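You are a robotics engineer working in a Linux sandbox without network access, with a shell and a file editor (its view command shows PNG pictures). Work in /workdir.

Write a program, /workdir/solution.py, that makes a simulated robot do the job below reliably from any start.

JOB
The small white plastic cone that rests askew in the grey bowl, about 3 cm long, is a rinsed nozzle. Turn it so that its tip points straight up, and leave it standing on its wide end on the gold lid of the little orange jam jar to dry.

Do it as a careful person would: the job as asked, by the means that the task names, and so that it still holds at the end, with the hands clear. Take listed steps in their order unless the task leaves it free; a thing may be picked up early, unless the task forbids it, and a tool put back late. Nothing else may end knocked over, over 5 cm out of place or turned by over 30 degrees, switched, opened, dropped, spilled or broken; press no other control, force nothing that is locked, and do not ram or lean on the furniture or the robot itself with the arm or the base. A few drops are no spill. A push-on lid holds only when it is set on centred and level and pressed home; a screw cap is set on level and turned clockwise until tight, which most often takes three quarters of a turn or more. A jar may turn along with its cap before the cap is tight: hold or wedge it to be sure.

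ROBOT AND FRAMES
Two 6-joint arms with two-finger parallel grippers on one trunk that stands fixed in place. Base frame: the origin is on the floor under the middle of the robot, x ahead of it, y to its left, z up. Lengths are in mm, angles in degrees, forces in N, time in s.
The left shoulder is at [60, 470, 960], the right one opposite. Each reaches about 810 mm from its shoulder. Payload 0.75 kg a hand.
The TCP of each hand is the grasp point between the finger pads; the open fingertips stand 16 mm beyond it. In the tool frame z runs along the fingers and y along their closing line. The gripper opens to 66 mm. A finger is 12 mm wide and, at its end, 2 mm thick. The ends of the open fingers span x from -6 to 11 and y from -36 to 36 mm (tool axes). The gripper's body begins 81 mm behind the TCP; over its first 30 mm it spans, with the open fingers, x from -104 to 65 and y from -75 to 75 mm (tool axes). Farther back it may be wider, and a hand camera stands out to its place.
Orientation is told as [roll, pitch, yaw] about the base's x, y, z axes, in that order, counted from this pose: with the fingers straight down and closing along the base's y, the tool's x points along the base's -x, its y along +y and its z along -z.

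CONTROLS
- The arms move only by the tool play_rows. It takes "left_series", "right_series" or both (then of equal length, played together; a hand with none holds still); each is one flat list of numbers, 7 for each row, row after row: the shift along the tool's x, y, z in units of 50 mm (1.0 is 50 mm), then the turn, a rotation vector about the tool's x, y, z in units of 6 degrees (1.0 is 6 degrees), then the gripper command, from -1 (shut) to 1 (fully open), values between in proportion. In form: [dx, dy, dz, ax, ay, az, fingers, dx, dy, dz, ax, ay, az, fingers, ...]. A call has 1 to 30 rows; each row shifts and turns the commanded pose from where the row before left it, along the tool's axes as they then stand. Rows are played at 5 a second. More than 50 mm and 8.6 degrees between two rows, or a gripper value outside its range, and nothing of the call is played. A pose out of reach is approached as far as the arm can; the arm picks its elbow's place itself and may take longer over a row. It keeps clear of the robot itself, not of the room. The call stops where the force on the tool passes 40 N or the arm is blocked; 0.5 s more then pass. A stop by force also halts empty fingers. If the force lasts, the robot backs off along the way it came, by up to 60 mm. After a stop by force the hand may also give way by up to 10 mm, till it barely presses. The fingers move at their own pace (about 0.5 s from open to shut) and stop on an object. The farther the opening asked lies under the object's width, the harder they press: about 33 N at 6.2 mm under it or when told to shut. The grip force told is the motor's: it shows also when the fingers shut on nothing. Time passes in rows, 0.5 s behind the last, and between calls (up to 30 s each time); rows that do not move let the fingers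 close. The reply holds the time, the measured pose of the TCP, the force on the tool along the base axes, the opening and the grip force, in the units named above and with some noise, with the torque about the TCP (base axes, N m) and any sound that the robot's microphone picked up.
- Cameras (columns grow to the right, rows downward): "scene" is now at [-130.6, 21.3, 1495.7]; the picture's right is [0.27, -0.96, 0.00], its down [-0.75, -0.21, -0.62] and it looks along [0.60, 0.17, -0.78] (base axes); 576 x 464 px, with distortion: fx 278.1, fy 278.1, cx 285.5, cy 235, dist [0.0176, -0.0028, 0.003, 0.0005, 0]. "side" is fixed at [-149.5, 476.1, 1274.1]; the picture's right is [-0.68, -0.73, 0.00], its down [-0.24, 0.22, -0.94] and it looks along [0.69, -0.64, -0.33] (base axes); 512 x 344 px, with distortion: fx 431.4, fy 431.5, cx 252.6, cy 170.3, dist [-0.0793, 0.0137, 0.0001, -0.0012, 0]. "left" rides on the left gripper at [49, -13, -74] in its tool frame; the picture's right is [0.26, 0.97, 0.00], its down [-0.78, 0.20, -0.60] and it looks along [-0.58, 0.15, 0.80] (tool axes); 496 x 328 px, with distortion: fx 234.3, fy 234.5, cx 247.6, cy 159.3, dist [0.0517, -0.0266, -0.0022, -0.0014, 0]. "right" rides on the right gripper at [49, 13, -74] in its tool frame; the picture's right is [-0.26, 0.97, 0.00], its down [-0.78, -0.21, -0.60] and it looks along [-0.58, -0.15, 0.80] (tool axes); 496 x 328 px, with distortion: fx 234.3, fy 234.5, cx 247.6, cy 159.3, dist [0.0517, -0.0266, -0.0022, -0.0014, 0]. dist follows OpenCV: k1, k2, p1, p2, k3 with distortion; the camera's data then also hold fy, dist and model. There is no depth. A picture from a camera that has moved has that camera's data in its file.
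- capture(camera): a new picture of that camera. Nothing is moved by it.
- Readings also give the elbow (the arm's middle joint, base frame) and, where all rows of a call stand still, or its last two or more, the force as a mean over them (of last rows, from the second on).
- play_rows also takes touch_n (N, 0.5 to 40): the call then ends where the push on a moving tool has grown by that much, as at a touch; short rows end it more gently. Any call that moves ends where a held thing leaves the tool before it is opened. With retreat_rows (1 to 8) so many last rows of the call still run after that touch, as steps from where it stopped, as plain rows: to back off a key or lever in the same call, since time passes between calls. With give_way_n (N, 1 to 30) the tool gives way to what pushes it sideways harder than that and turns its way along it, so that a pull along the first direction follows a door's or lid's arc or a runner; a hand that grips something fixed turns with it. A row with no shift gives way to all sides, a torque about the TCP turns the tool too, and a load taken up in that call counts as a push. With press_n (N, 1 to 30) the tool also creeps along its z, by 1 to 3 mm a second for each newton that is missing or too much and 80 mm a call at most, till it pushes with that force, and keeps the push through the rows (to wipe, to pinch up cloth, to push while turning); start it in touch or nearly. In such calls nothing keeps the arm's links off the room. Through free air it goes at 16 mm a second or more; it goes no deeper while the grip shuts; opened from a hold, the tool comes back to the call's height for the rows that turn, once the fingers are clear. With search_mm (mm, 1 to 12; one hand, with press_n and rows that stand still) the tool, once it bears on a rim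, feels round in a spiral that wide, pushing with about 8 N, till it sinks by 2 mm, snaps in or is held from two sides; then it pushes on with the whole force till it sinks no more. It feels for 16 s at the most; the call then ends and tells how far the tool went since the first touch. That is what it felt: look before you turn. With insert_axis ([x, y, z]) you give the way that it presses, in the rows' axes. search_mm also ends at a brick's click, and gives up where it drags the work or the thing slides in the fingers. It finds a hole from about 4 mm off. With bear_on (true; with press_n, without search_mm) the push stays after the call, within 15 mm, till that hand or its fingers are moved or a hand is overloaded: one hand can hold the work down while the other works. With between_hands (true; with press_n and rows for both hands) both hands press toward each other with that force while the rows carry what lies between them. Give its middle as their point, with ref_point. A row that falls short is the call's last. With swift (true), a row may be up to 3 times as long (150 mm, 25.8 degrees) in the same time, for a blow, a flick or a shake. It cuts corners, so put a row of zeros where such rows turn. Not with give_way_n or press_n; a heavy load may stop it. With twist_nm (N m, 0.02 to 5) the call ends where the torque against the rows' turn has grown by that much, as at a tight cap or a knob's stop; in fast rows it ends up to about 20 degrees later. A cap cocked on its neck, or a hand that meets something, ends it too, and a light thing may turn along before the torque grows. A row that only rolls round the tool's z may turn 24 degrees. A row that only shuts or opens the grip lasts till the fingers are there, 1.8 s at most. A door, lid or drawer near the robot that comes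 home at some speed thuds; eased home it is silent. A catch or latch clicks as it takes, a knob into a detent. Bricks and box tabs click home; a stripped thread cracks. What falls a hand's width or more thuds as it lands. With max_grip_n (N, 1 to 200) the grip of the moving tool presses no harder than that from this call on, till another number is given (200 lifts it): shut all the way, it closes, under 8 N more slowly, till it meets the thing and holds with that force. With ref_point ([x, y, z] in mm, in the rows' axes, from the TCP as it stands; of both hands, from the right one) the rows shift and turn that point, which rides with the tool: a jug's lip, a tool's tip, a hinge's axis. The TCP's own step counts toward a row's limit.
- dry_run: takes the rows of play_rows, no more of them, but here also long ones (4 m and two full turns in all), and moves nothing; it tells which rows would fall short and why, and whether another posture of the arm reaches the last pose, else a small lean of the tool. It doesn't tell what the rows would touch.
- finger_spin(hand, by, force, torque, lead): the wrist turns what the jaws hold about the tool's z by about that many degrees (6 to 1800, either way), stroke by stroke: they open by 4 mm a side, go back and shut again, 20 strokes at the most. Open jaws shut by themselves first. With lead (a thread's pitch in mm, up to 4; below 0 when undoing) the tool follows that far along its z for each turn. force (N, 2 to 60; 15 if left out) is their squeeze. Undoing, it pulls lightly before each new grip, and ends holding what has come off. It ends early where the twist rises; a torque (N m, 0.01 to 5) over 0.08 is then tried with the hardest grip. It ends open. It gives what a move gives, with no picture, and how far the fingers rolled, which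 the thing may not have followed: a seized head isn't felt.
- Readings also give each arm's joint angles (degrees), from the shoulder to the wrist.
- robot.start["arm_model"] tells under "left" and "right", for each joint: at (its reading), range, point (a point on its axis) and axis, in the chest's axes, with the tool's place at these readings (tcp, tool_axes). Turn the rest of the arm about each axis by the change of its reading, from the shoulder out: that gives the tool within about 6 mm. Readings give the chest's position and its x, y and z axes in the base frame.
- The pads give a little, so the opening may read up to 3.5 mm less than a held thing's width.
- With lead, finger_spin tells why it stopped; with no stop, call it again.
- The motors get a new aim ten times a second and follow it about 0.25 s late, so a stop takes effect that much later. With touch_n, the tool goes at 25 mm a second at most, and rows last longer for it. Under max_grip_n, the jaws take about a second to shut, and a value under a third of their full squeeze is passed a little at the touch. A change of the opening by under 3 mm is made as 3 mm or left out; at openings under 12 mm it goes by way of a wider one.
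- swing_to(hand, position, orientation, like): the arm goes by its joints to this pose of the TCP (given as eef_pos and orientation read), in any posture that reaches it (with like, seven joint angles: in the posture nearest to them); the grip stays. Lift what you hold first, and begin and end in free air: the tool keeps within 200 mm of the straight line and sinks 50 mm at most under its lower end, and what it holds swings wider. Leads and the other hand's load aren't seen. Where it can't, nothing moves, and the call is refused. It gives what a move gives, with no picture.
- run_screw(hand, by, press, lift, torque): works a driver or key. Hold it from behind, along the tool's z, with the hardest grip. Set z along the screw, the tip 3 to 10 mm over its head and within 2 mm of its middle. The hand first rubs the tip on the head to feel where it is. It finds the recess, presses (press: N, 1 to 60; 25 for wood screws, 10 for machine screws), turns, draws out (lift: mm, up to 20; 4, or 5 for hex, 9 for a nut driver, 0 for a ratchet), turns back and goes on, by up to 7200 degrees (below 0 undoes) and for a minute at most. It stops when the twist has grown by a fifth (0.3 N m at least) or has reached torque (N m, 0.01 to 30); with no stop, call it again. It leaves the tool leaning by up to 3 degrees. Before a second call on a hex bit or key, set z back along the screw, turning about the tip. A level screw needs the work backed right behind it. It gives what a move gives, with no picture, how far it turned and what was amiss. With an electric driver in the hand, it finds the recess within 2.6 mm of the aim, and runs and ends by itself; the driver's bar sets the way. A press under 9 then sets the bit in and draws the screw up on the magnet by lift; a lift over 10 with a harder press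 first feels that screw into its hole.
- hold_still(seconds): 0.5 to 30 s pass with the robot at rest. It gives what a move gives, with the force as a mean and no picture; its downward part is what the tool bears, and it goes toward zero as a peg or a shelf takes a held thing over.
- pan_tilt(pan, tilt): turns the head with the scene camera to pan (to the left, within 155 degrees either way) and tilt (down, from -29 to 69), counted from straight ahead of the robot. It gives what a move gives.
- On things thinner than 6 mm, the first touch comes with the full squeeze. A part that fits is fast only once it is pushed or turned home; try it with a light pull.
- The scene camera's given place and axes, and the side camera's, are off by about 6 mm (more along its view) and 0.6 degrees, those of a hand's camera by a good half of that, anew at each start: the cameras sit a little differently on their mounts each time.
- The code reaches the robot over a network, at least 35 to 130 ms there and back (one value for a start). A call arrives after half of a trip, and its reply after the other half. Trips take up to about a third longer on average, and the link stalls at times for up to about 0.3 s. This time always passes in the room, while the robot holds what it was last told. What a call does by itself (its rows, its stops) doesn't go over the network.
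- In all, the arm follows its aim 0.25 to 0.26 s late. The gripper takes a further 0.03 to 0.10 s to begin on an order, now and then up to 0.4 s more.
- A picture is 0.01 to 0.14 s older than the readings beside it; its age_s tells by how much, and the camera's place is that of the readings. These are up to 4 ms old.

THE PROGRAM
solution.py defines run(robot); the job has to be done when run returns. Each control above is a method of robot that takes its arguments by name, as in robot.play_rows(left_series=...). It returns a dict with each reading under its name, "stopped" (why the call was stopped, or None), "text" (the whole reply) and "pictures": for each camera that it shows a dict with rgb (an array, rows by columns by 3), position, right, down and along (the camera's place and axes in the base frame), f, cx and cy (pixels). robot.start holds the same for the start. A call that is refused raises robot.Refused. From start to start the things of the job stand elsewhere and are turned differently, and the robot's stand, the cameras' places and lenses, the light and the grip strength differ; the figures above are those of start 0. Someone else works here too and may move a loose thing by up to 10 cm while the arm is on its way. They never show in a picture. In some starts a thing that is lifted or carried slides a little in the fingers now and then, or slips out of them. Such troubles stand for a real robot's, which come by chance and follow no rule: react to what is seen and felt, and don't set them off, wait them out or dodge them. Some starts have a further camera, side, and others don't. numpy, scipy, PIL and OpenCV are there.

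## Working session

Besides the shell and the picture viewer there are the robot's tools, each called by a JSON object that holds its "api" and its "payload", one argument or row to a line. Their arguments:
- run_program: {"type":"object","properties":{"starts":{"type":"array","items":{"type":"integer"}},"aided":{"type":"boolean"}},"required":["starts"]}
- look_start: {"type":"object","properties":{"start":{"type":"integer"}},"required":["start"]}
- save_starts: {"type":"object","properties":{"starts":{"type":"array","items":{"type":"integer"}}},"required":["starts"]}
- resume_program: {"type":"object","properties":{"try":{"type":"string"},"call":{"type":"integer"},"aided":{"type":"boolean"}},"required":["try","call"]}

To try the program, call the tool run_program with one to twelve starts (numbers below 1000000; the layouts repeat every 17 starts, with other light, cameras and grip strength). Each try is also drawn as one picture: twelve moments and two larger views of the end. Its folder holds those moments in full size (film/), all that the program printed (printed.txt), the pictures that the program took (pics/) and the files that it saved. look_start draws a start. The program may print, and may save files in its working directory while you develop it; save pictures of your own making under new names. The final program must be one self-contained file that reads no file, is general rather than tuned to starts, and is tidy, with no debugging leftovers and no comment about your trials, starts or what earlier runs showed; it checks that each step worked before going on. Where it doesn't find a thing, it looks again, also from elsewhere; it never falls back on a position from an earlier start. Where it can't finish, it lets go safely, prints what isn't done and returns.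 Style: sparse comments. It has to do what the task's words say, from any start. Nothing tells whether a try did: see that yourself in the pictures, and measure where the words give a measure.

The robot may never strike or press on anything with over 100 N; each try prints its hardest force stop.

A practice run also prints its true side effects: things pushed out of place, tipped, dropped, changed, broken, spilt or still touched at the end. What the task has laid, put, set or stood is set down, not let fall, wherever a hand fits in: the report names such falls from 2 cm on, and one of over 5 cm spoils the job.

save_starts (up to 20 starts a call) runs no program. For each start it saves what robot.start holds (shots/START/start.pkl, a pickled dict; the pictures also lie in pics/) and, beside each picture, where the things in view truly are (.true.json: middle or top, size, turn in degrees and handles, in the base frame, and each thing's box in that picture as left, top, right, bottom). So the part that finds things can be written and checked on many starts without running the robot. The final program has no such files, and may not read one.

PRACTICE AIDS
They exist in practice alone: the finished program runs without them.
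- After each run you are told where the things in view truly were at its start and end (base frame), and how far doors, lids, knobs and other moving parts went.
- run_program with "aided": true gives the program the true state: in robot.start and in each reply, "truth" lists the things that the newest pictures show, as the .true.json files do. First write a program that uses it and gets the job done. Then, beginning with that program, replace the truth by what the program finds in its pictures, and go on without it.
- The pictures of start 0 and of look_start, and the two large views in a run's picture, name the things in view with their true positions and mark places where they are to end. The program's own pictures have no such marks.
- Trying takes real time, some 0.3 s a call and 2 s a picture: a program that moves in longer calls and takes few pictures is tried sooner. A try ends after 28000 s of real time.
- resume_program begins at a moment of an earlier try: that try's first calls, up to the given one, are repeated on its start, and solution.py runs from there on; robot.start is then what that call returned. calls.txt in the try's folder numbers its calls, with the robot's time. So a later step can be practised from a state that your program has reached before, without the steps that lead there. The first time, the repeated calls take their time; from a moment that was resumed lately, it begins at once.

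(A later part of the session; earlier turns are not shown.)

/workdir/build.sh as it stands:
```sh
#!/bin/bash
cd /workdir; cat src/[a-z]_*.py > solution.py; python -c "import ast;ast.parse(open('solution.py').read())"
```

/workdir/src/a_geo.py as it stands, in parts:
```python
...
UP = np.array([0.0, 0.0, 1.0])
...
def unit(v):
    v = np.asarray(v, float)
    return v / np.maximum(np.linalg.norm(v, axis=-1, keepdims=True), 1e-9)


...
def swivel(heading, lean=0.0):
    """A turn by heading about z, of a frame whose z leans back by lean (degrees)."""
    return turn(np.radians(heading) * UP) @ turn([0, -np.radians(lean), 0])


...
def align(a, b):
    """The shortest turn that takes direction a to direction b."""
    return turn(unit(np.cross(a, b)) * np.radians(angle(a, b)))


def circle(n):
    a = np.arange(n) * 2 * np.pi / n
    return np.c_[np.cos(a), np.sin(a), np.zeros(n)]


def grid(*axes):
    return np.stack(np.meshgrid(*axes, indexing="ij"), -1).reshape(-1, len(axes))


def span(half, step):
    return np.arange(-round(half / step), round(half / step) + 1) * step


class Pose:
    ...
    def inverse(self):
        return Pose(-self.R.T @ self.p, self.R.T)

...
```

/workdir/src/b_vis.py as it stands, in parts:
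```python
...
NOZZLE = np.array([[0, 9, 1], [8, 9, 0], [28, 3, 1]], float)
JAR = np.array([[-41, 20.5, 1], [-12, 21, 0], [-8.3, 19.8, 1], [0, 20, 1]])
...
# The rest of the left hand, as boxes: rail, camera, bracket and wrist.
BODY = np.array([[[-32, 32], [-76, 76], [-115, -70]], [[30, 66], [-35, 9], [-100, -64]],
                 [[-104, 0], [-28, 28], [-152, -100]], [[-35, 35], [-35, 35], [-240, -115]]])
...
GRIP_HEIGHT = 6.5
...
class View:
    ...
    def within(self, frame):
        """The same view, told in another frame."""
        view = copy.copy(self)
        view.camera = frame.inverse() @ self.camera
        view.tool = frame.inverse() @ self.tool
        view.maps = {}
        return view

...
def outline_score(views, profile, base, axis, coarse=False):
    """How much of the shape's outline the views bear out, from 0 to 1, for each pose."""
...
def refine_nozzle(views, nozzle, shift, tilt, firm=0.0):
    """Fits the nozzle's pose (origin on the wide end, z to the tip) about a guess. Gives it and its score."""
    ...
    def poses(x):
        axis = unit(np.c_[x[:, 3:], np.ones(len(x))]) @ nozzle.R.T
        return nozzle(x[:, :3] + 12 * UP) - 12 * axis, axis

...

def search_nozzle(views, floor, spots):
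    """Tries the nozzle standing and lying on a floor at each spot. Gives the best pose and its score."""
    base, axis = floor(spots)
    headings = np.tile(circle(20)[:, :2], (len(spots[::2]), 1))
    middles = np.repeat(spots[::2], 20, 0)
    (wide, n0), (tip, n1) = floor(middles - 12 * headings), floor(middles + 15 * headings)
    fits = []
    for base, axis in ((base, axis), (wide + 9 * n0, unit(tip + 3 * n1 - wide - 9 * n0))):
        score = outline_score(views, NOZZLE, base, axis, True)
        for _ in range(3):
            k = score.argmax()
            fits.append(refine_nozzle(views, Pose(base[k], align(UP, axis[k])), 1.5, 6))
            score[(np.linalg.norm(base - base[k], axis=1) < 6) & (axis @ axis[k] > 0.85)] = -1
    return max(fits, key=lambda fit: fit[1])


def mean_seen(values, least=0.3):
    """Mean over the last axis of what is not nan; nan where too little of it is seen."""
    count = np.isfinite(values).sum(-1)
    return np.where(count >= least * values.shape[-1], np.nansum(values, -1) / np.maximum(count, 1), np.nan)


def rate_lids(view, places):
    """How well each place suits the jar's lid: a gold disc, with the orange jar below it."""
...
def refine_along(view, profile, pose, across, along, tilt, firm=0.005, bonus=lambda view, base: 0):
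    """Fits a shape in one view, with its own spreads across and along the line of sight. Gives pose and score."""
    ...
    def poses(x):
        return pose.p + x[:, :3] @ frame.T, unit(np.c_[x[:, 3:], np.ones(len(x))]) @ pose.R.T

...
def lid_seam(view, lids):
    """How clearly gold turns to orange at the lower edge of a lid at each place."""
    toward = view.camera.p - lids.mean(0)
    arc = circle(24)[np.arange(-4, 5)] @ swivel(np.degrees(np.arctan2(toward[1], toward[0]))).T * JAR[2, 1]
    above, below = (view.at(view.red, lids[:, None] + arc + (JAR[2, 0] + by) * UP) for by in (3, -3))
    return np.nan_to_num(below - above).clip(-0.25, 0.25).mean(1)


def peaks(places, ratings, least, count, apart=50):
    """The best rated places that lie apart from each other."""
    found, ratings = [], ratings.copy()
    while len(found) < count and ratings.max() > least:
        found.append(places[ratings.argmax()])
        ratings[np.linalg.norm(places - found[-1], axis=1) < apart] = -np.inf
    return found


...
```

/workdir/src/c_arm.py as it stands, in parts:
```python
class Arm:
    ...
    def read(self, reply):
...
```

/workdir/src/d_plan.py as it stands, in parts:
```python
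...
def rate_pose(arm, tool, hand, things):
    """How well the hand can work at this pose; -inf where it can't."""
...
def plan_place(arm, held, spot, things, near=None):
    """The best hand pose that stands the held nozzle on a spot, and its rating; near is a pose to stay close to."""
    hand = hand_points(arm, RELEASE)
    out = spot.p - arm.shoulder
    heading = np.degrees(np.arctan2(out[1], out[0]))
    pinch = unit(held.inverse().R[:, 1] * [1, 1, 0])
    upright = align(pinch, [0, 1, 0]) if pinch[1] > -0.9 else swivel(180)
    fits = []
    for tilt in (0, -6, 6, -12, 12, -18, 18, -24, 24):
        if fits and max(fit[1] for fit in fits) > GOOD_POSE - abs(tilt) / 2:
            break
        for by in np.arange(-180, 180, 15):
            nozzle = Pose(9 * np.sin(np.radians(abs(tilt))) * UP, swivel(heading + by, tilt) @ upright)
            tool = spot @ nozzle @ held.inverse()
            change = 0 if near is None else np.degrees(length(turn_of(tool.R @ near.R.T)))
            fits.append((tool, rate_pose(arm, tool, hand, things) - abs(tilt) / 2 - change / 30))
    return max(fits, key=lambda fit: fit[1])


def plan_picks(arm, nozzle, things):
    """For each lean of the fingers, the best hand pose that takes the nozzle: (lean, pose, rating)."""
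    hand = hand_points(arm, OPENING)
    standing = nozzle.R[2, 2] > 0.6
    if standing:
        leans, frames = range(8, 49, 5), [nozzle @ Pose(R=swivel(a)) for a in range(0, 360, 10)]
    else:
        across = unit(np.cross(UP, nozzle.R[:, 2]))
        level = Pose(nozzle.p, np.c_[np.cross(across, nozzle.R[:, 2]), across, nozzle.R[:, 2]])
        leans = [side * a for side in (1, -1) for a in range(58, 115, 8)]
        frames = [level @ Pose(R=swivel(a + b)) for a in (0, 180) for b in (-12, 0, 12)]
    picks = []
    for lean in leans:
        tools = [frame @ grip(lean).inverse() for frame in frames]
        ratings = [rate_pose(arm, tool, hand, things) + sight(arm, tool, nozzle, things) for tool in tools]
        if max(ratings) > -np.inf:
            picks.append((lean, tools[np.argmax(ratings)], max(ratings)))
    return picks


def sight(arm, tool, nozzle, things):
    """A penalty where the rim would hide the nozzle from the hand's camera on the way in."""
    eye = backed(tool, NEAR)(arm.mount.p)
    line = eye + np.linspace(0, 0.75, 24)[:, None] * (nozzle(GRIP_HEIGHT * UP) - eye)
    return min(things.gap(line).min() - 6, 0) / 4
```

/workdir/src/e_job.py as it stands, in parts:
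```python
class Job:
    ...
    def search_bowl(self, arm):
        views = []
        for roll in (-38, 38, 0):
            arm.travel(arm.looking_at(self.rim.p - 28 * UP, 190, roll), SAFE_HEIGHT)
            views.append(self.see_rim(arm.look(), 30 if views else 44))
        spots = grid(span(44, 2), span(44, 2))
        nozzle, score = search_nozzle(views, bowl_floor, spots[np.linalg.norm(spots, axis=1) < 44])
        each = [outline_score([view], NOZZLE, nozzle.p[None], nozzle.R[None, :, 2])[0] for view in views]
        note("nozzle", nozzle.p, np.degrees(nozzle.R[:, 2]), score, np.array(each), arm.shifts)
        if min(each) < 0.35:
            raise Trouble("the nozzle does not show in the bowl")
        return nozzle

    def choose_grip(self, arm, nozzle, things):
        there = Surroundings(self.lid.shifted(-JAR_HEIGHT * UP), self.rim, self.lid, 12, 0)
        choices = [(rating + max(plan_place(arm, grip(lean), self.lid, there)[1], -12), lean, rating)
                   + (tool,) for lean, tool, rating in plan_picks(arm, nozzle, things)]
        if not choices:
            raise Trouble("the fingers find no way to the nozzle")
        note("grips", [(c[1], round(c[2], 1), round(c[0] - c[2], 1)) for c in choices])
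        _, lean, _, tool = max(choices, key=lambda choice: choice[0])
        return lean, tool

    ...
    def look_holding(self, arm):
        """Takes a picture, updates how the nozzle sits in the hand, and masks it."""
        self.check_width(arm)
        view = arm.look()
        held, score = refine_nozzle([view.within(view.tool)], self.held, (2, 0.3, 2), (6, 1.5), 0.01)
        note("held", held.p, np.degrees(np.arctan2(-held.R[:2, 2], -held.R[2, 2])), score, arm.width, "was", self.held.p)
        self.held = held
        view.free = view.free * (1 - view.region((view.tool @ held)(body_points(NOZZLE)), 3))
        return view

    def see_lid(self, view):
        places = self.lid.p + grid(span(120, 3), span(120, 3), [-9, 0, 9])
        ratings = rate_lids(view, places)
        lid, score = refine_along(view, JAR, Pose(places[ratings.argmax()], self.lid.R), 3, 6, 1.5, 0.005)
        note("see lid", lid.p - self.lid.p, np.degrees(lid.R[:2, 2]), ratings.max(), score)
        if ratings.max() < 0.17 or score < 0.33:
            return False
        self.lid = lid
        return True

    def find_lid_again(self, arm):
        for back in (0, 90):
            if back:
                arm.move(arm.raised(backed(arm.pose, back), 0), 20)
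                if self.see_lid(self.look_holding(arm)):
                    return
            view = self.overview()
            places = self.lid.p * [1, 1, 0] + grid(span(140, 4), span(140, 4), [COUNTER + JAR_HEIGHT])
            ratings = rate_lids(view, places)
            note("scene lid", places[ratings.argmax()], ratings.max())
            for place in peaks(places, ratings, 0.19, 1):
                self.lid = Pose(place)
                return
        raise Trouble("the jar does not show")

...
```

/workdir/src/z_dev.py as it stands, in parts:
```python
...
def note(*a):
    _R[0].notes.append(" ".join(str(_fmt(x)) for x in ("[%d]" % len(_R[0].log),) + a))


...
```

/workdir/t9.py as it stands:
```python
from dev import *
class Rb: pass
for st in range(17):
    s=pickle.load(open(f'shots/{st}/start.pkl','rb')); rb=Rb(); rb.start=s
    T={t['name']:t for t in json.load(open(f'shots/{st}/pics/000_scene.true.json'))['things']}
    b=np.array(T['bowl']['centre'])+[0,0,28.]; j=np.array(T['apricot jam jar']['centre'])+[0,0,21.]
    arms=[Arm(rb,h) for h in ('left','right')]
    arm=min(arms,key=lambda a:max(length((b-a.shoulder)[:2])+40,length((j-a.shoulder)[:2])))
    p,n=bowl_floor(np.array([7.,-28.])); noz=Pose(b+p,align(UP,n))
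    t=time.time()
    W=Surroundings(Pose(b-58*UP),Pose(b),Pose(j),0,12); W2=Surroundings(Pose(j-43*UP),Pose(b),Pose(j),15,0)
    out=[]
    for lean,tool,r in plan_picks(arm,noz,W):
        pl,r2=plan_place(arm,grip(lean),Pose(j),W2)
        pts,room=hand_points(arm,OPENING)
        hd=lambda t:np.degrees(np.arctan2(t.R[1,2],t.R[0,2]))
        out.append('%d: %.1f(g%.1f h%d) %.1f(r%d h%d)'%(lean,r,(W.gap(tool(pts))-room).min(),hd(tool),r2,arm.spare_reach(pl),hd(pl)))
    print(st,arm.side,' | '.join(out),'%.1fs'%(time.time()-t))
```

View /workdir/pics/m.png

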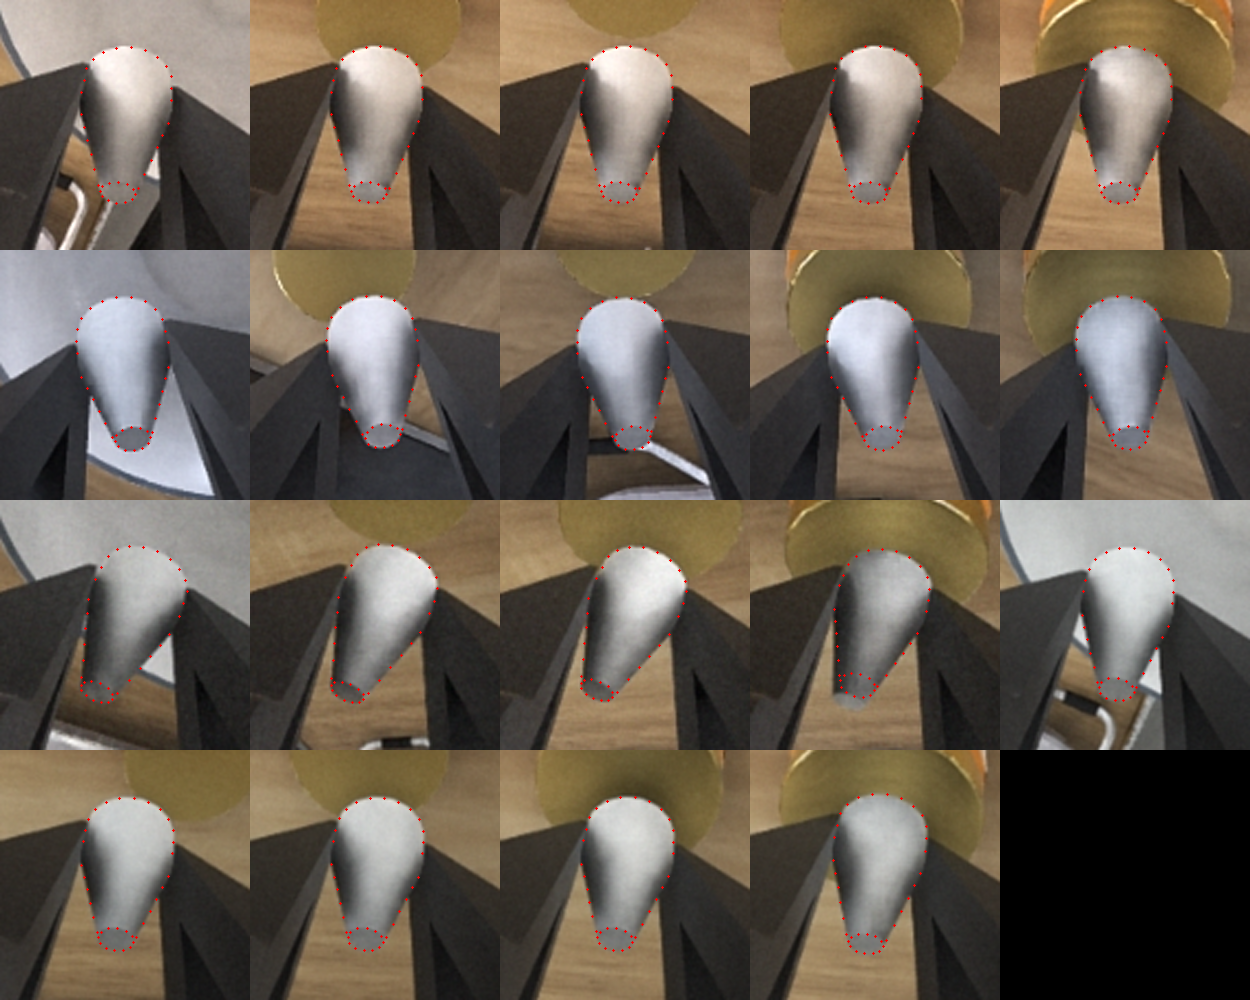

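```bash
cd /workdir && python - <<'E'
p='src/b_vis.py'; s=open(p).read()
old=s[s.index("def search_nozzle"):s.index("def mean_seen")]
new='''def best_of(views, base, axis, shift=1.5, tilt=6, firm=0.0):
    """Refines the most promising of many nozzle poses. Gives the best pose and its score."""
    score, fits = outline_score(views, NOZZLE, base, axis, True), []
    for _ in range(3):
        k = score.argmax()
        fits.append(refine_nozzle(views, Pose(base[k], align(UP, axis[k])), shift, tilt, firm))
        score[(np.linalg.norm(base - base[k], axis=1) < 6) & (axis @ axis[k] > 0.85)] = -1
    return max(fits, key=lambda fit: fit[1])


def search_nozzle(views, floor, spots):
    """Tries the nozzle standing and lying on a floor at each spot. Gives the best pose and its score."""
    headings = np.tile(circle(20)[:, :2], (len(spots[::2]), 1))
    middles = np.repeat(spots[::2], 20, 0)
    (wide, n0), (tip, n1) = floor(middles - 12 * headings), floor(middles + 15 * headings)
    lying = wide + 9 * n0, unit(tip + 3 * n1 - wide - 9 * n0)
    return max(best_of(views, *floor(spots)), best_of(views, *lying), key=lambda fit: fit[1])


def search_grip(view, held):
    """The nozzle's pose in the hand, which may have slid or turned from the given one, and its score."""
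    view = view.within(view.tool)
    view.free = np.ones_like(view.free)
    lean, skew, x, z = grid(np.radians(span(42, 7)), np.radians(span(14, 7)), span(6, 1.5), span(9, 1.5)).T
    lean += np.arctan2(-held.R[0, 2], -held.R[2, 2])
    axis = -np.c_[np.sin(lean) * np.cos(skew), np.sin(skew), np.cos(lean) * np.cos(skew)]
    base = held(GRIP_HEIGHT * UP) * [1, 0, 1] + np.c_[x, 0 * x, z] - GRIP_HEIGHT * axis
    kept = refine_nozzle([view], held, 1.2, 4, 0.004)
    found = best_of([view], base, axis, 1.2, 4, 0.004)
    return found if found[1] > kept[1] + 0.04 else kept


'''
s=s.replace(old,new)
s=s.replace("[[30, 66], [-35, 9], [-100, -64]]","[[42, 66], [-28, 2], [-100, -64]]")
s=s.replace('''def peaks(''','''def find_lid(view, guess, search):
    """The pose of the jar's lid near a guess of it, or None."""
    places = guess.p + grid(span(search, 3), span(search, 3), [-4, 4, 12])
    ratings = rate_lids(view, places)
    lid, _ = refine_along(view, JAR, Pose(places[ratings.argmax()], guess.R), 3, 8, 1.2, 0.002, lid_seam)
    lid, score = refine_along(view, JAR, lid, 1, 3, 0.8, 0.002, lid_seam)
    seam = lid_seam(view, lid.p[None])[0]
    note("see lid", lid.p - guess.p, np.degrees(lid.R[:2, 2]), ratings.max(), score, seam)
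    return lid if ratings.max() > 0.1 and score > 0.4 and seam > 0.04 else None


def peaks(''')
open(p,'w').write(s)
p='src/d_plan.py'; s=open(p).read()
s=s.replace('''        ratings = [rate_pose(arm, tool, hand, things) + sight(arm, tool, nozzle, things) for tool in tools]
''','''        ratings = [rate_pose(arm, tool, hand, things) + sight(arm, tool, nozzle, things) - 15 * abs(tool.R[2, 1])
                   for tool in tools]
''')
s=s.replace('''    pinch = unit(held.inverse().R[:, 1] * [1, 1, 0])
    upright = align(pinch, [0, 1, 0]) if pinch[1] > -0.9 else swivel(180)
''','''    upright = swivel(np.degrees(np.arctan2(held.R[1, 0], held.R[1, 1])))
''')
open(p,'w').write(s)
p='src/e_job.py'; s=open(p).read()
s=s.replace('''refine_nozzle([view.within(view.tool)], self.held, (2, 0.3, 2), (6, 1.5), 0.01)''','search_grip(view, self.held)')
old=s[s.index("        places = self.lid.p + grid(span(120"):s.index("    def find_lid_again")]
s=s.replace(old,'''        lid = find_lid(view, self.lid, 120)
        self.lid = lid or self.lid
        return lid is not None

''')
s=s.replace("[(c[1], round(c[2], 1), round(c[0] - c[2], 1)) for c in choices]","['%d: %.1f %.1f h%d s%d' % (c[1], c[2], c[0] - c[2], np.degrees(np.arctan2(c[3].R[1, 2], c[3].R[0, 2])), np.degrees(c[3].R[2, 1])) for c in choices]")
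s=s.replace(", arm.shifts)",")")
open(p,'w').write(s)
E
./build.sh; python t9.py
```

```text
0 left 8: 0.7(g1.5 h-60) -7.5(r17 h-39) | 13: -0.2(g1.7 h-31) -4.9(r13 h-39) | 18: -1.2(g0.1 h-33) -2.2(r10 h-39) 0.4s
1 left 8: 0.7(g1.5 h-60) 3.6(r34 h-29) | 13: -0.2(g1.7 h-31) 6.5(r47 h-14) | 18: -1.6(g0.2 h-28) 6.5(r63 h-14) 0.4s
2 left 8: 0.7(g1.5 h-60) 4.2(r58 h-6) | 13: -0.2(g1.7 h-31) 6.4(r70 h-6) | 18: -1.4(g0.2 h-28) 6.4(r93 h-21) 0.5s
3 right 8: 1.3(g2.1 h-62) 3.6(r65 h-28) | 13: 1.2(g1.7 h-31) 3.9(r97 h31) | 18: -1.5(g0.1 h-22) 5.3(r115 h31) 0.4s
4 right 8: -0.8(g1.8 h-54) 4.1(r202 h-2) | 13: 0.6(g1.7 h-31) 6.3(r220 h12) | 18: -1.6(g0.1 h-22) 6.2(r232 h12) 0.4s
5 right 8: -2.1(g1.5 h-49) 4.2(r127 h5) | 13: 0.1(g1.7 h-31) 6.3(r140 h5) | 18: -1.5(g0.1 h-22) 6.4(r163 h20) 0.4s
6 left 8: 0.8(g1.5 h-60) 0.6(r13 h-26) | 13: -0.5(g1.7 h-31) 2.2(r14 h-41) | 18: -1.5(g0.1 h-33) 4.9(r25 h-26) 0.4s
7 left 8: 0.8(g1.5 h-60) -2.2(r15 h-32) | 13: -0.6(g0.7 h-45) 0.4(r11 h-32) | 18: -1.5(g0.1 h-33) 2.3(r15 h-47) 0.4s
8 left 8: 0.8(g1.5 h-60) 2.3(r21 h-14) | 13: -0.2(g1.7 h-31) 5.1(r17 h-14) | 18: -1.2(g0.1 h-33) 6.1(r33 h-14) 0.4s
9 left 8: 0.7(g1.5 h-60) 4.0(r33 h0) | 13: -0.3(g1.7 h-31) 6.5(r54 h-14) | 18: -1.3(g0.2 h-28) 6.5(r69 h-14) 0.4s
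10 left 8: 0.7(g1.5 h-60) 3.9(r55 h-7) | 13: -0.2(g1.7 h-31) 6.2(r63 h-7) | 18: -1.9(g0.1 h-22) 6.1(r72 h-7) 0.5s
11 left 8: 0.8(g2.1 h-62) 4.2(r74 h4) | 13: -0.0(g1.7 h-31) 6.5(r94 h-10) | 18: -1.7(g0.1 h-22) 6.5(r110 h-10) 0.5s
12 right 8: -0.9(g1.8 h-54) 4.2(r174 h-3) | 13: 0.3(g1.7 h-31) 6.5(r193 h11) | 18: -1.5(g0.1 h-22) 6.4(r209 h11) 0.4s
13 right 18: -3.7(g-0.0 h-16) 6.4(r172 h13) 0.2s
14 right 8: 1.9(g2.1 h-71) 4.2(r231 h3) | 13: 1.3(g1.8 h-58) 6.3(r244 h3) | 18: -1.7(g0.1 h-22) 6.4(r266 h18) 0.5s
15 left 8: 0.8(g1.5 h-60) 4.0(r80 h4) | 13: -0.4(g1.7 h-31) 6.4(r98 h-10) | 18: -1.8(g0.2 h-28) 6.3(r111 h-10) 0.5s
16 left 8: 0.7(g1.5 h-60) 2.5(r24 h-15) | 13: -0.1(g1.7 h-31) 5.3(r21 h-15) | 18: -1.2(g0.2 h-28) 6.3(r37 h-15) 0.4s
```

{"api": "run_program", "payload": {
  "starts": [0,1,4,9,13,6],
  "aided": true
}}

```text
start 0: the program ran to its end; ended at 103 s after 66 calls; force stops 0; side effects: none; picture: runs/006_start0/film.png
truly, at the start (base frame, mm): sealant nozzle middle [466.0, 174.0, 873.0], turned 179.0 degrees; apricot jam jar middle [447.0, -78.0, 872.0], turned -70.0 degrees; bowl middle [460.0, 199.0, 880.0], turned -180.0 degrees; hob power key middle [466.0, -358.0, 856.0], slid to -0.0 (shut 0.0, open 2.0); back ring key middle [466.0, -413.0, 856.0], slid to -0.0 (shut 0.0, open 2.0)
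truly, at the end (base frame, mm): sealant nozzle middle [446.0, -75.0, 907.0], turned 113.0 degrees; apricot jam jar middle [447.0, -78.0, 872.0], turned -69.0 degrees; front ring key middle [466.0, -468.0, 856.0], slid to -0.0 (shut 0.0, open 2.0); back ring key middle [466.0, -413.0, 856.0], slid to -0.0 (shut 0.0, open 2.0); hob minus key middle [466.0, -523.0, 856.0], slid to -0.0 (shut 0.0, open 2.0); hob power key middle [466.0, -358.0, 856.0], slid to -0.0 (shut 0.0, open 2.0); hob plus key middle [466.0, -578.0, 856.0], slid to -0.0 (shut 0.0, open 2.0); bowl middle [460.0, 199.0, 880.0], turned 180.0 degrees
truly, parts that move: hob power key slides from 0 (shut) to 2 (open) mm: -0 at the start, -0 to -0 on the way, -0 at the end; back ring key slides from 0 (shut) to 2 (open) mm: -0 at the start, -0 to -0 on the way, -0 at the end; front ring key slides from 0 (shut) to 2 (open) mm: -0 at the start, -0 to -0 on the way, -0 at the end; hob minus key slides from 0 (shut) to 2 (open) mm: -0 at the start, -0 to -0 on the way, -0 at the end; hob plus key slides from 0 (shut) to 2 (open) mm: -0 at the start, -0 to -0 on the way, -0 at the end; tap spout turns from -28 (shut) to 28 (open) degrees: 0 at the start, 0 to 0 on the way, 0 at the end; cutlery drawer slides from 0 (shut) to 350 (open) mm: 0 at the start, 0 to 0 on the way, 0 at the end
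the nozzle has moved

start 1: the program ran to its end; ended at 67 s after 47 calls; force stops 0; side effects: none; picture: runs/006_start1/film.png
truly, at the start (base frame, mm): sealant nozzle middle [416.0, 219.0, 873.0], turned 179.0 degrees; apricot jam jar middle [462.0, 74.0, 872.0], turned 49.0 degrees; bowl middle [410.0, 244.0, 880.0], turned 180.0 degrees; hob power key middle [416.0, -308.0, 856.0], slid to -0.0 (shut 0.0, open 2.0); back ring key middle [416.0, -363.0, 856.0], slid to -0.0 (shut 0.0, open 2.0); tap spout middle [765.0, 473.0, 902.0], turned to 0.0 degrees (shut -28.0, open 28.0); front ring key middle [416.0, -418.0, 856.0], slid to -0.0 (shut 0.0, open 2.0); kitchen tap middle [806.0, 513.0, 943.0], turned to -0.0 degrees (shut 0.0, open 28.0)
truly, at the end (base frame, mm): sealant nozzle middle [464.0, 74.0, 907.0], turned -153.0 degrees; apricot jam jar middle [462.0, 74.0, 872.0], turned 49.0 degrees; hob minus key middle [416.0, -473.0, 856.0], slid to -0.0 (shut 0.0, open 2.0); front ring key middle [416.0, -418.0, 856.0], slid to -0.0 (shut 0.0, open 2.0); hob plus key middle [416.0, -528.0, 856.0], slid to -0.0 (shut 0.0, open 2.0); back ring key middle [416.0, -363.0, 856.0], slid to -0.0 (shut 0.0, open 2.0); hob power key middle [416.0, -308.0, 856.0], slid to -0.0 (shut 0.0, open 2.0); bowl middle [410.0, 244.0, 880.0], turned 180.0 degrees; cutlery drawer middle [488.0, -377.0, 712.0], slid to 0.0 (shut 0.0, open 350.0)
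truly, parts that move: hob power key slides from 0 (shut) to 2 (open) mm: -0 at the start, -0 to -0 on the way, -0 at the end; back ring key slides from 0 (shut) to 2 (open) mm: -0 at the start, -0 to -0 on the way, -0 at the end; tap spout turns from -28 (shut) to 28 (open) degrees: 0 at the start, 0 to 0 on the way, 0 at the end; front ring key slides from 0 (shut) to 2 (open) mm: -0 at the start, -0 to -0 on the way, -0 at the end; kitchen tap turns from 0 (shut) to 28 (open) degrees: -0 at the start, -0 to -0 on the way, -0 at the end; hob minus key slides from 0 (shut) to 2 (open) mm: -0 at the start, -0 to -0 on the way, -0 at the end; hob plus key slides from 0 (shut) to 2 (open) mm: -0 at the start, -0 to -0 on the way, -0 at the end; cutlery drawer slides from 0 (shut) to 350 (open) mm: 0 at the start, 0 to 0 on the way, 0 at the end

start 4: the program ran to its end; ended at 77 s after 54 calls; force stops 0; side effects: none; picture: runs/006_start4/film.png
truly, at the start (base frame, mm): sealant nozzle middle [366.0, -12.0, 873.0], turned 179.0 degrees; apricot jam jar middle [261.0, -155.0, 872.0], turned -10.0 degrees; bowl middle [360.0, 13.0, 880.0], turned -180.0 degrees; hob power key middle [366.0, -258.0, 856.0], slid to -0.0 (shut 0.0, open 2.0); back ring key middle [366.0, -313.0, 856.0], slid to -0.0 (shut 0.0, open 2.0); front ring key middle [366.0, -368.0, 856.0], slid to -0.0 (shut 0.0, open 2.0); hob minus key middle [366.0, -423.0, 856.0], slid to -0.0 (shut 0.0, open 2.0); hob plus key middle [366.0, -478.0, 856.0], slid to -0.0 (shut 0.0, open 2.0); cutlery drawer middle [438.0, -327.0, 712.0], slid to 0.0 (shut 0.0, open 350.0); dish rack middle [703.0, 38.0, 988.0], turned -90.0 degrees
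truly, at the end (base frame, mm): sealant nozzle middle [264.0, -165.0, 907.0], turned 80.0 degrees; apricot jam jar middle [262.0, -160.0, 872.0], turned -10.0 degrees; hob minus key middle [366.0, -423.0, 856.0], slid to -0.0 (shut 0.0, open 2.0); hob plus key middle [366.0, -478.0, 856.0], slid to -0.0 (shut 0.0, open 2.0); front ring key middle [366.0, -368.0, 856.0], slid to -0.0 (shut 0.0, open 2.0); back ring key middle [366.0, -313.0, 856.0], slid to -0.0 (shut 0.0, open 2.0); hob power key middle [366.0, -258.0, 856.0], slid to -0.0 (shut 0.0, open 2.0); cutlery drawer middle [438.0, -327.0, 712.0], slid to 0.0 (shut 0.0, open 350.0); tap spout middle [714.0, 523.0, 902.0], turned to 0.0 degrees (shut -28.0, open 28.0)
truly, parts that move: hob power key slides from 0 (shut) to 2 (open) mm: -0 at the start, -0 to -0 on the way, -0 at the end; back ring key slides from 0 (shut) to 2 (open) mm: -0 at the start, -0 to -0 on the way, -0 at the end; front ring key slides from 0 (shut) to 2 (open) mm: -0 at the start, -0 to -0 on the way, -0 at the end; hob minus key slides from 0 (shut) to 2 (open) mm: -0 at the start, -0 to -0 on the way, -0 at the end; hob plus key slides from 0 (shut) to 2 (open) mm: -0 at the start, -0 to -0 on the way, -0 at the end; cutlery drawer slides from 0 (shut) to 350 (open) mm: 0 at the start, 0 to 0 on the way, 0 at the end; tap spout turns from -28 (shut) to 28 (open) degrees: 0 at the start, 0 to 0 on the way, 0 at the end; right sink cupboard door turns from 0 (shut) to 100 (open) degrees: 0 at the start, 0 to 0 on the way, 0 at the end

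start 9: the program ran to its end; ended at 71 s after 49 calls; force stops 0; side effects: none; picture: runs/006_start9/film.png
truly, at the start (base frame, mm): sealant nozzle middle [416.0, 183.0, 873.0], turned 179.0 degrees; apricot jam jar middle [456.0, 77.0, 872.0], turned 106.0 degrees; bowl middle [410.0, 208.0, 880.0], turned 180.0 degrees; hob power key middle [416.0, -308.0, 856.0], slid to -0.0 (shut 0.0, open 2.0); back ring key middle [416.0, -363.0, 856.0], slid to -0.0 (shut 0.0, open 2.0); tap spout middle [765.0, 473.0, 902.0], turned to 0.0 degrees (shut -28.0, open 28.0)
truly, at the end (base frame, mm): sealant nozzle middle [454.0, 81.0, 907.0], turned -179.0 degrees; apricot jam jar middle [456.0, 77.0, 872.0], turned 108.0 degrees; hob minus key middle [416.0, -473.0, 856.0], slid to -0.0 (shut 0.0, open 2.0); front ring key middle [416.0, -418.0, 856.0], slid to -0.0 (shut 0.0, open 2.0); hob plus key middle [416.0, -528.0, 856.0], slid to -0.0 (shut 0.0, open 2.0); back ring key middle [416.0, -363.0, 856.0], slid to -0.0 (shut 0.0, open 2.0); hob power key middle [416.0, -308.0, 856.0], slid to -0.0 (shut 0.0, open 2.0); bowl middle [410.0, 206.0, 880.0], turned -177.0 degrees; cutlery drawer middle [488.0, -377.0, 712.0], slid to 0.0 (shut 0.0, open 350.0)
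truly, parts that move: hob power key slides from 0 (shut) to 2 (open) mm: -0 at the start, -0 to -0 on the way, -0 at the end; back ring key slides from 0 (shut) to 2 (open) mm: -0 at the start, -0 to -0 on the way, -0 at the end; tap spout turns from -28 (shut) to 28 (open) degrees: 0 at the start, 0 to 0 on the way, 0 at the end; front ring key slides from 0 (shut) to 2 (open) mm: -0 at the start, -0 to -0 on the way, -0 at the end; cutlery drawer slides from 0 (shut) to 350 (open) mm: 0 at the start, 0 to 0 on the way, 0 at the end; hob minus key slides from 0 (shut) to 2 (open) mm: -0 at the start, -0 to -0 on the way, -0 at the end; hob plus key slides from 0 (shut) to 2 (open) mm: -0 at the start, -0 to -0 on the way, -0 at the end

start 13: the program ran to its end; ended at 73 s after 50 calls; force stops 0; side effects: none; picture: runs/006_start13/film.png
truly, at the start (base frame, mm): sealant nozzle middle [416.0, -2.0, 873.0], turned 179.0 degrees; apricot jam jar middle [384.0, -159.0, 872.0], turned 159.0 degrees; bowl middle [410.0, 23.0, 880.0], turned 180.0 degrees; hob power key middle [416.0, -258.0, 856.0], slid to -0.0 (shut 0.0, open 2.0); back ring key middle [416.0, -313.0, 856.0], slid to -0.0 (shut 0.0, open 2.0); front ring key middle [416.0, -368.0, 856.0], slid to -0.0 (shut 0.0, open 2.0); hob minus key middle [416.0, -423.0, 856.0], slid to -0.0 (shut 0.0, open 2.0); hob plus key middle [416.0, -478.0, 856.0], slid to -0.0 (shut 0.0, open 2.0); cutlery drawer middle [488.0, -327.0, 712.0], slid to 0.0 (shut 0.0, open 350.0)
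truly, at the end (base frame, mm): sealant nozzle middle [382.0, -159.0, 907.0], turned 118.0 degrees; apricot jam jar middle [384.0, -159.0, 872.0], turned 159.0 degrees; hob minus key middle [416.0, -423.0, 856.0], slid to -0.0 (shut 0.0, open 2.0); hob plus key middle [416.0, -478.0, 856.0], slid to -0.0 (shut 0.0, open 2.0); front ring key middle [416.0, -368.0, 856.0], slid to -0.0 (shut 0.0, open 2.0); back ring key middle [416.0, -313.0, 856.0], slid to -0.0 (shut 0.0, open 2.0); hob power key middle [416.0, -258.0, 856.0], slid to -0.0 (shut 0.0, open 2.0)
truly, parts that move: hob power key slides from 0 (shut) to 2 (open) mm: -0 at the start, -0 to -0 on the way, -0 at the end; back ring key slides from 0 (shut) to 2 (open) mm: -0 at the start, -0 to -0 on the way, -0 at the end; front ring key slides from 0 (shut) to 2 (open) mm: -0 at the start, -0 to -0 on the way, -0 at the end; hob minus key slides from 0 (shut) to 2 (open) mm: -0 at the start, -0 to -0 on the way, -0 at the end; hob plus key slides from 0 (shut) to 2 (open) mm: -0 at the start, -0 to -0 on the way, -0 at the end; cutlery drawer slides from 0 (shut) to 350 (open) mm: 0 at the start, 0 to 0 on the way, 0 at the end; right sink cupboard door turns from 0 (shut) to 100 (open) degrees: 0 at the start, 0 to 0 on the way, 0 at the end

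start 6: the program ran to its end; ended at 70 s after 47 calls; force stops 0; side effects: none; picture: runs/006_start6/film.png
truly, at the start (base frame, mm): sealant nozzle middle [426.0, 65.0, 873.0], turned 179.0 degrees; apricot jam jar middle [392.0, -34.0, 872.0], turned -14.0 degrees; bowl middle [420.0, 90.0, 880.0], turned 180.0 degrees; hob power key middle [466.0, -308.0, 856.0], slid to -0.0 (shut 0.0, open 2.0); back ring key middle [466.0, -363.0, 856.0], slid to -0.0 (shut 0.0, open 2.0); front ring key middle [466.0, -418.0, 856.0], slid to -0.0 (shut 0.0, open 2.0)
truly, at the end (base frame, mm): sealant nozzle middle [391.0, -33.0, 907.0], turned 172.0 degrees; apricot jam jar middle [392.0, -34.0, 872.0], turned -14.0 degrees; hob minus key middle [466.0, -473.0, 856.0], slid to -0.0 (shut 0.0, open 2.0); front ring key middle [466.0, -418.0, 856.0], slid to -0.0 (shut 0.0, open 2.0); hob plus key middle [466.0, -528.0, 856.0], slid to -0.0 (shut 0.0, open 2.0); back ring key middle [466.0, -363.0, 856.0], slid to -0.0 (shut 0.0, open 2.0); hob power key middle [466.0, -308.0, 856.0], slid to -0.0 (shut 0.0, open 2.0); bowl middle [420.0, 90.0, 880.0], turned -180.0 degrees
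truly, parts that move: hob power key slides from 0 (shut) to 2 (open) mm: -0 at the start, -0 to -0 on the way, -0 at the end; back ring key slides from 0 (shut) to 2 (open) mm: -0 at the start, -0 to -0 on the way, -0 at the end; front ring key slides from 0 (shut) to 2 (open) mm: -0 at the start, -0 to -0 on the way, -0 at the end; hob minus key slides from 0 (shut) to 2 (open) mm: -0 at the start, -0 to -0 on the way, -0 at the end; hob plus key slides from 0 (shut) to 2 (open) mm: -0 at the start, -0 to -0 on the way, -0 at the end; right sink cupboard door turns from 0 (shut) to 100 (open) degrees: 0 at the start, 0 to 0 on the way, 0 at the end; cutlery drawer slides from 0 (shut) to 350 (open) mm: 0 at the start, 0 to 0 on the way, 0 at the end
```

```bash
cd /workdir
for s in 0 4 9; do echo == $s; grep -v -E "\] (rim|bowl|lid) " runs/006_start$s/notes.txt | cut -c1-200; done; for s in 1 13 6; do echo == $s; grep -E "grips|at grasp|width|above|down|base over|stands" runs/006_start$s/notes.txt | cut -c1-200; done
```

```text
== 0
[13] nozzle [  9.65 -27.71 -48.29] [-7.42 12.77 55.36] 0.71 [0.76 0.66 0.73]
[13] grips ['8: 0.2 -5.9 h-54 s-12', '13: -0.3 -4.4 h-42 s-13', '18: -6.9 -1.6 h-116 s14']
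[17] far [ 0.32 -2.73  0.84] 0.14
[31] nozzle [ -1.5    2.9  -50.77] [ 0.02  0.64 57.29] 0.70 [0.7  0.7  0.71]
[31] grips ['8: 1.4 -5.7 h-76 s-3', '13: 4.5 -3.1 h0 s-1', '18: 5.5 -1.4 h15 s-1', '23: -0.9 1.2 h98 s3', '28: -9.5 3.8 h106 s3']
[35] far [-0.04 -0.72 -0.24] 0.74
[37] far [-0.11 -0.13  0.03] 0.75
[39] near [1.79 0.99 1.39] 0.61
[43] at grasp [ 0.35 -0.1  -0.12] [([459.0, 202.0, 871.0], 0), ([447.0, -78.0, 872.0], 0), ([460.0, 199.0, 880.0], 0)]
[44] width 17.20 [([460.0, 199.0, 871.0], 0), ([447.0, -78.0, 872.0], 0), ([460.0, 199.0, 880.0], 0)]
[46] held [ 3.82  0.4  20.18] [17.24  1.68] 0.62 17.20 was [ 5.01  0.   19.68]
[46] place 50 -1.45 12.00 11.76
[48] held [ 3.69  0.43 20.73] [18.45  1.01] 0.70 17.20 was [ 3.82  0.4  20.18]
[48] see lid [ 6.15 -1.45 -3.59] [2.71 1.97] 0.36 0.64 0.18
[48] place 50 -1.56 12.00 10.96
[50] held [ 3.36  0.5  21.32] [18.25  1.19] 0.67 17.20 was [ 3.69  0.43 20.73]
[50] see lid [-0.09 -0.32  0.68] [2.97 2.06] 0.36 0.63 0.19
[50] place 16 -1.53 12.00 10.43
[52] held [ 3.66  0.56 21.04] [19.25  0.99] 0.75 17.20 was [ 3.36  0.5  21.32]
[52] see lid [1.52 0.87 1.02] [2.04 2.72] 0.36 0.64 0.17
[52] place 0 -0.67 6.00 6.97
[53] above [ 3.39 -2.35 10.29] [([446.0, -77.0, 918.0], 12), ([447.0, -78.0, 872.0], 0), ([460.0, 199.0, 880.0], 0)]
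[54] down [2.19 0.65 0.09] [([445.0, -74.0, 908.0], 8), ([447.0, -78.0, 872.0], 0), ([460.0, 199.0, 880.0], 0)]
[55] held [ 3.61  0.2  20.59] [20.6   0.41] 0.67 17.20 was [ 3.66  0.56 21.04]
[55] see lid [ 0.46 -0.56  2.33] [2.43 3.42] 0.36 0.59 0.20
[55] base over lid [ 1.65  1.12 -0.68]
[56] open [([446.0, -75.0, 907.0], 0), ([447.0, -78.0, 872.0], 0), ([460.0, 199.0, 880.0], 0)]
[59] see lid [-4.92 -1.36  0.1 ] [3.93 2.89] 0.18 0.60 0.17
[59] stands [ 0.78  1.49 -1.67] [ 0.47 -0.83 57.29] 0.75
== 4
[15] nozzle [  8.4  -27.96 -49.91] [-5.27 13.56 55.42] 0.66 [0.53 0.74 0.71]
[15] grips ['8: -3.0 4.1 h-56 s-5', '13: -2.6 6.3 h-71 s0', '18: -5.9 6.2 h8 s-5']
[19] far [-0.18  0.57  0.07] 0.79
[21] far [-0.16  0.59  0.14] 0.77
[23] near [0.26 1.71 0.54] 0.76
[25] at grasp [ 0.74  0.11 -1.18] [([366.0, -12.0, 873.0], 15), ([261.0, -155.0, 872.0], 0), ([360.0, 13.0, 880.0], 0)]
[26] width 17.10 [([367.0, -12.0, 873.0], 15), ([261.0, -155.0, 872.0], 0), ([360.0, 13.0, 880.0], 0)]
[28] held [ 2.88  0.08 19.38] [13.85  0.01] 0.78 17.10 was [ 4.46  0.   19.83]
[28] place 50 6.27 0.00 222.71
[30] held [ 3.25 -0.36 19.06] [14.5  -1.82] 0.77 17.10 was [ 2.88  0.08 19.38]
[30] see lid [  4.86 -10.42   1.02] [-1.69  3.17] 0.37 0.76 0.16
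[30] place 50 4.40 0.00 227.21
[32] held [ 3.23 -0.39 18.97] [14.25 -1.93] 0.73 17.10 was [ 3.25 -0.36 19.06]
[32] see lid [ 0.15  0.92 -0.41] [-2.05  4.1 ] 0.37 0.76 0.16
[32] place 16 4.29 0.00 224.13
[34] held [ 3.1  -0.42 18.95] [14.   -1.97] 0.77 17.10 was [ 3.23 -0.39 18.97]
[34] see lid [ 2.11  2.06 -5.57] [-0.76  2.52] 0.33 0.70 0.21
[34] place 50 4.23 0.00 225.51
[36] held [ 3.24 -0.38 19.07] [14.5  -1.82] 0.77 17.10 was [ 3.1  -0.42 18.95]
[36] see lid [-2.63 -2.08  5.07] [-1.25  2.71] 0.37 0.75 0.17
[36] place 50 4.45 0.00 227.60
[38] held [ 3.28 -0.36 19.01] [14.51 -1.82] 0.75 17.10 was [ 3.24 -0.38 19.07]
[38] see lid [ 0.08 -0.11 -0.09] [-1.67  3.56] 0.36 0.77 0.17
[38] place 16 4.43 0.00 225.89
[40] held [ 3.24 -0.36 19.07] [14.57 -1.63] 0.76 17.10 was [ 3.28 -0.36 19.01]
[40] see lid [ 1.62  2.29 -3.83] [-1.3   3.03] 0.32 0.70 0.21
[40] place 0 4.57 0.00 225.38
[41] above [-0.24 -0.22  3.77] [([262.0, -157.0, 907.0], 1), ([261.0, -155.0, 872.0], 0), ([360.0, 13.0, 880.0], 0)]
[42] down [ 0.06 -0.02  3.37] [([262.0, -156.0, 907.0], 0), ([261.0, -155.0, 872.0], 0), ([360.0, 13.0, 880.0], 0)]
[43] held [ 3.5  -0.34 18.28] [16.49 -2.64] 0.79 17.10 was [ 3.24 -0.36 19.07]
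[43] see lid [-1.23  0.98  1.94] [-1.39  2.56] 0.23 0.68 0.22
[43] base over lid [ 0.93 -1.    2.05]
[44] open [([264.0, -166.0, 909.0], 6), ([262.0, -160.0, 874.0], 6), ([360.0, 13.0, 880.0], 0)]
[47] see lid [ 1.69 -9.28  3.46] [-1.62  3.07] 0.17 0.74 0.18
[47] stands [ 2.39 -4.22 -0.95] [ 1.37  0.7  57.28] 0.82
== 9
[13] nozzle [  7.36 -28.8  -48.98] [-4.95 13.83 55.38] 0.67 [0.68 0.66 0.67]
[13] grips ['8: 1.0 4.1 h-54 s-8', '13: -0.9 6.5 h-40 s-12', '18: -5.6 6.5 h-34 s-12']
[17] far [-0.06  0.05  0.01] 0.73
[19] far [-0.36  0.02 -0.02] 0.72
[21] near [-0.24 -0.03 -0.05] 0.53
[26] at grasp [-1.31  0.91 -0.38] [([417.0, 182.0, 873.0], 15), ([456.0, 77.0, 872.0], 0), ([410.0, 206.0, 880.0], 0)]
[27] width 17.40 [([417.0, 183.0, 872.0], 7), ([456.0, 77.0, 872.0], 0), ([410.0, 206.0, 880.0], 0)]
[29] held [ 5.83  0.92 19.84] [18.75  7.43] 0.55 17.40 was [ 4.46  0.   19.83]
[29] place 50 3.25 0.00 86.79
[31] held [ 6.02  0.89 19.69] [19.68  7.37] 0.68 17.40 was [ 5.83  0.92 19.84]
[31] see lid [8.15 1.9  1.71] [-2.64  1.06] 0.35 0.58 0.15
[31] place 50 3.02 0.00 94.71
[33] held [ 6.09  0.78 19.16] [19.15  6.75] 0.65 17.40 was [ 6.02  0.89 19.69]
[33] see lid [-1.1   0.22  2.22] [-2.87  1.92] 0.35 0.54 0.16
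[33] place 16 2.92 0.00 95.08
[35] held [ 6.23  0.65 19.25] [19.14  6.38] 0.67 17.40 was [ 6.09  0.78 19.16]
[35] see lid [-0.21 -0.24 -1.48] [-2.8   0.64] 0.35 0.58 0.18
[35] place 0 3.35 0.00 91.03
[36] above [-1.72  2.76 -1.5 ] [([452.0, 80.0, 908.0], 2), ([456.0, 77.0, 872.0], 0), ([410.0, 206.0, 880.0], 0)]
[37] down [-0.12 -0.94 -1.9 ] [([454.0, 77.0, 907.0], 1), ([456.0, 77.0, 872.0], 0), ([410.0, 206.0, 880.0], 0)]
[38] held [ 6.06  0.6  19.22] [19.98  5.7 ] 0.62 17.40 was [ 6.23  0.65 19.25]
[38] see lid [-0.3  -0.43 -0.22] [-3.16  0.79] 0.26 0.56 0.19
[38] base over lid [ 0.23 -0.58 -1.6 ]
[39] open [([457.0, 88.0, 909.0], 9), ([457.0, 80.0, 875.0], 9), ([410.0, 206.0, 880.0], 0)]
[42] see lid [110.82 -64.98  16.79] [-5.25  1.99] 0.17 0.24 0.04
[42] stands [-0.41  4.4   1.42] [ 1.11  0.7  57.28] 0.79
== 1
[13] grips ['8: 1.7 4.2 h-49 s-7', '13: -1.1 6.5 h-36 s-10', '18: -7.5 6.5 h30 s-8']
[24] at grasp [-0.55  0.21 -0.02] [([416.0, 219.0, 873.0], 15), ([462.0, 74.0, 872.0], 0), ([410.0, 244.0, 880.0], 0)]
[25] width 17.20 [([416.0, 219.0, 873.0], 14), ([462.0, 74.0, 872.0], 0), ([410.0, 244.0, 880.0], 0)]
[34] above [-0.63  2.02  0.79] [([463.0, 76.0, 909.0], 1), ([462.0, 74.0, 872.0], 0), ([410.0, 244.0, 880.0], 0)]
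[35] down [1.97 0.02 2.19] [([466.0, 74.0, 911.0], 1), ([462.0, 74.0, 872.0], 0), ([410.0, 244.0, 880.0], 0)]
[36] base over lid [ 3.64 -0.49  4.84]
[40] stands [ 2.32 -0.02  4.14] [-1.64 -1.4  57.26] 0.78
== 13
[15] grips ['18: -5.9 6.4 h9 s-7']
[27] at grasp [-1.18 -0.57 -0.47] [([416.0, -2.0, 873.0], 15), ([384.0, -159.0, 872.0], 0), ([410.0, 23.0, 880.0], 0)]
[28] width 17.20 [([415.0, -2.0, 873.0], 12), ([384.0, -159.0, 872.0], 0), ([410.0, 23.0, 880.0], 0)]
[37] above [ 0.31 -0.11  3.85] [([381.0, -160.0, 913.0], 2), ([384.0, -159.0, 872.0], 0), ([410.0, 22.0, 880.0], 0)]
[38] down [ 0.11  0.29 -1.65] [([381.0, -159.0, 908.0], 2), ([384.0, -159.0, 872.0], 0), ([410.0, 22.0, 880.0], 0)]
[39] base over lid [ 0.26 -0.06 -2.56]
[43] stands [-2.87 -0.5  -2.95] [ 2.43 -0.02 57.24] 0.83
== 6
[13] grips ['8: 0.9 -0.5 h-55 s-8', '13: -0.8 2.1 h-44 s-10', '18: -3.7 4.7 h-34 s-11']
[24] at grasp [-0.77 -0.77 -0.67] [([426.0, 65.0, 873.0], 15), ([392.0, -34.0, 872.0], 0), ([420.0, 90.0, 880.0], 0)]
[25] width 17.10 [([426.0, 65.0, 873.0], 15), ([392.0, -34.0, 872.0], 0), ([420.0, 90.0, 880.0], 0)]
[34] above [0.21 1.44 3.14] [([391.0, -31.0, 911.0], 2), ([392.0, -34.0, 872.0], 0), ([420.0, 90.0, 880.0], 0)]
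[35] down [ 0.71  0.04 -0.26] [([391.0, -32.0, 907.0], 2), ([392.0, -34.0, 872.0], 0), ([420.0, 90.0, 880.0], 0)]
[36] base over lid [0.57 0.16 0.1 ]
[40] stands [-0.32  1.13  0.21] [ 0.75 -0.16 57.29] 0.84
```

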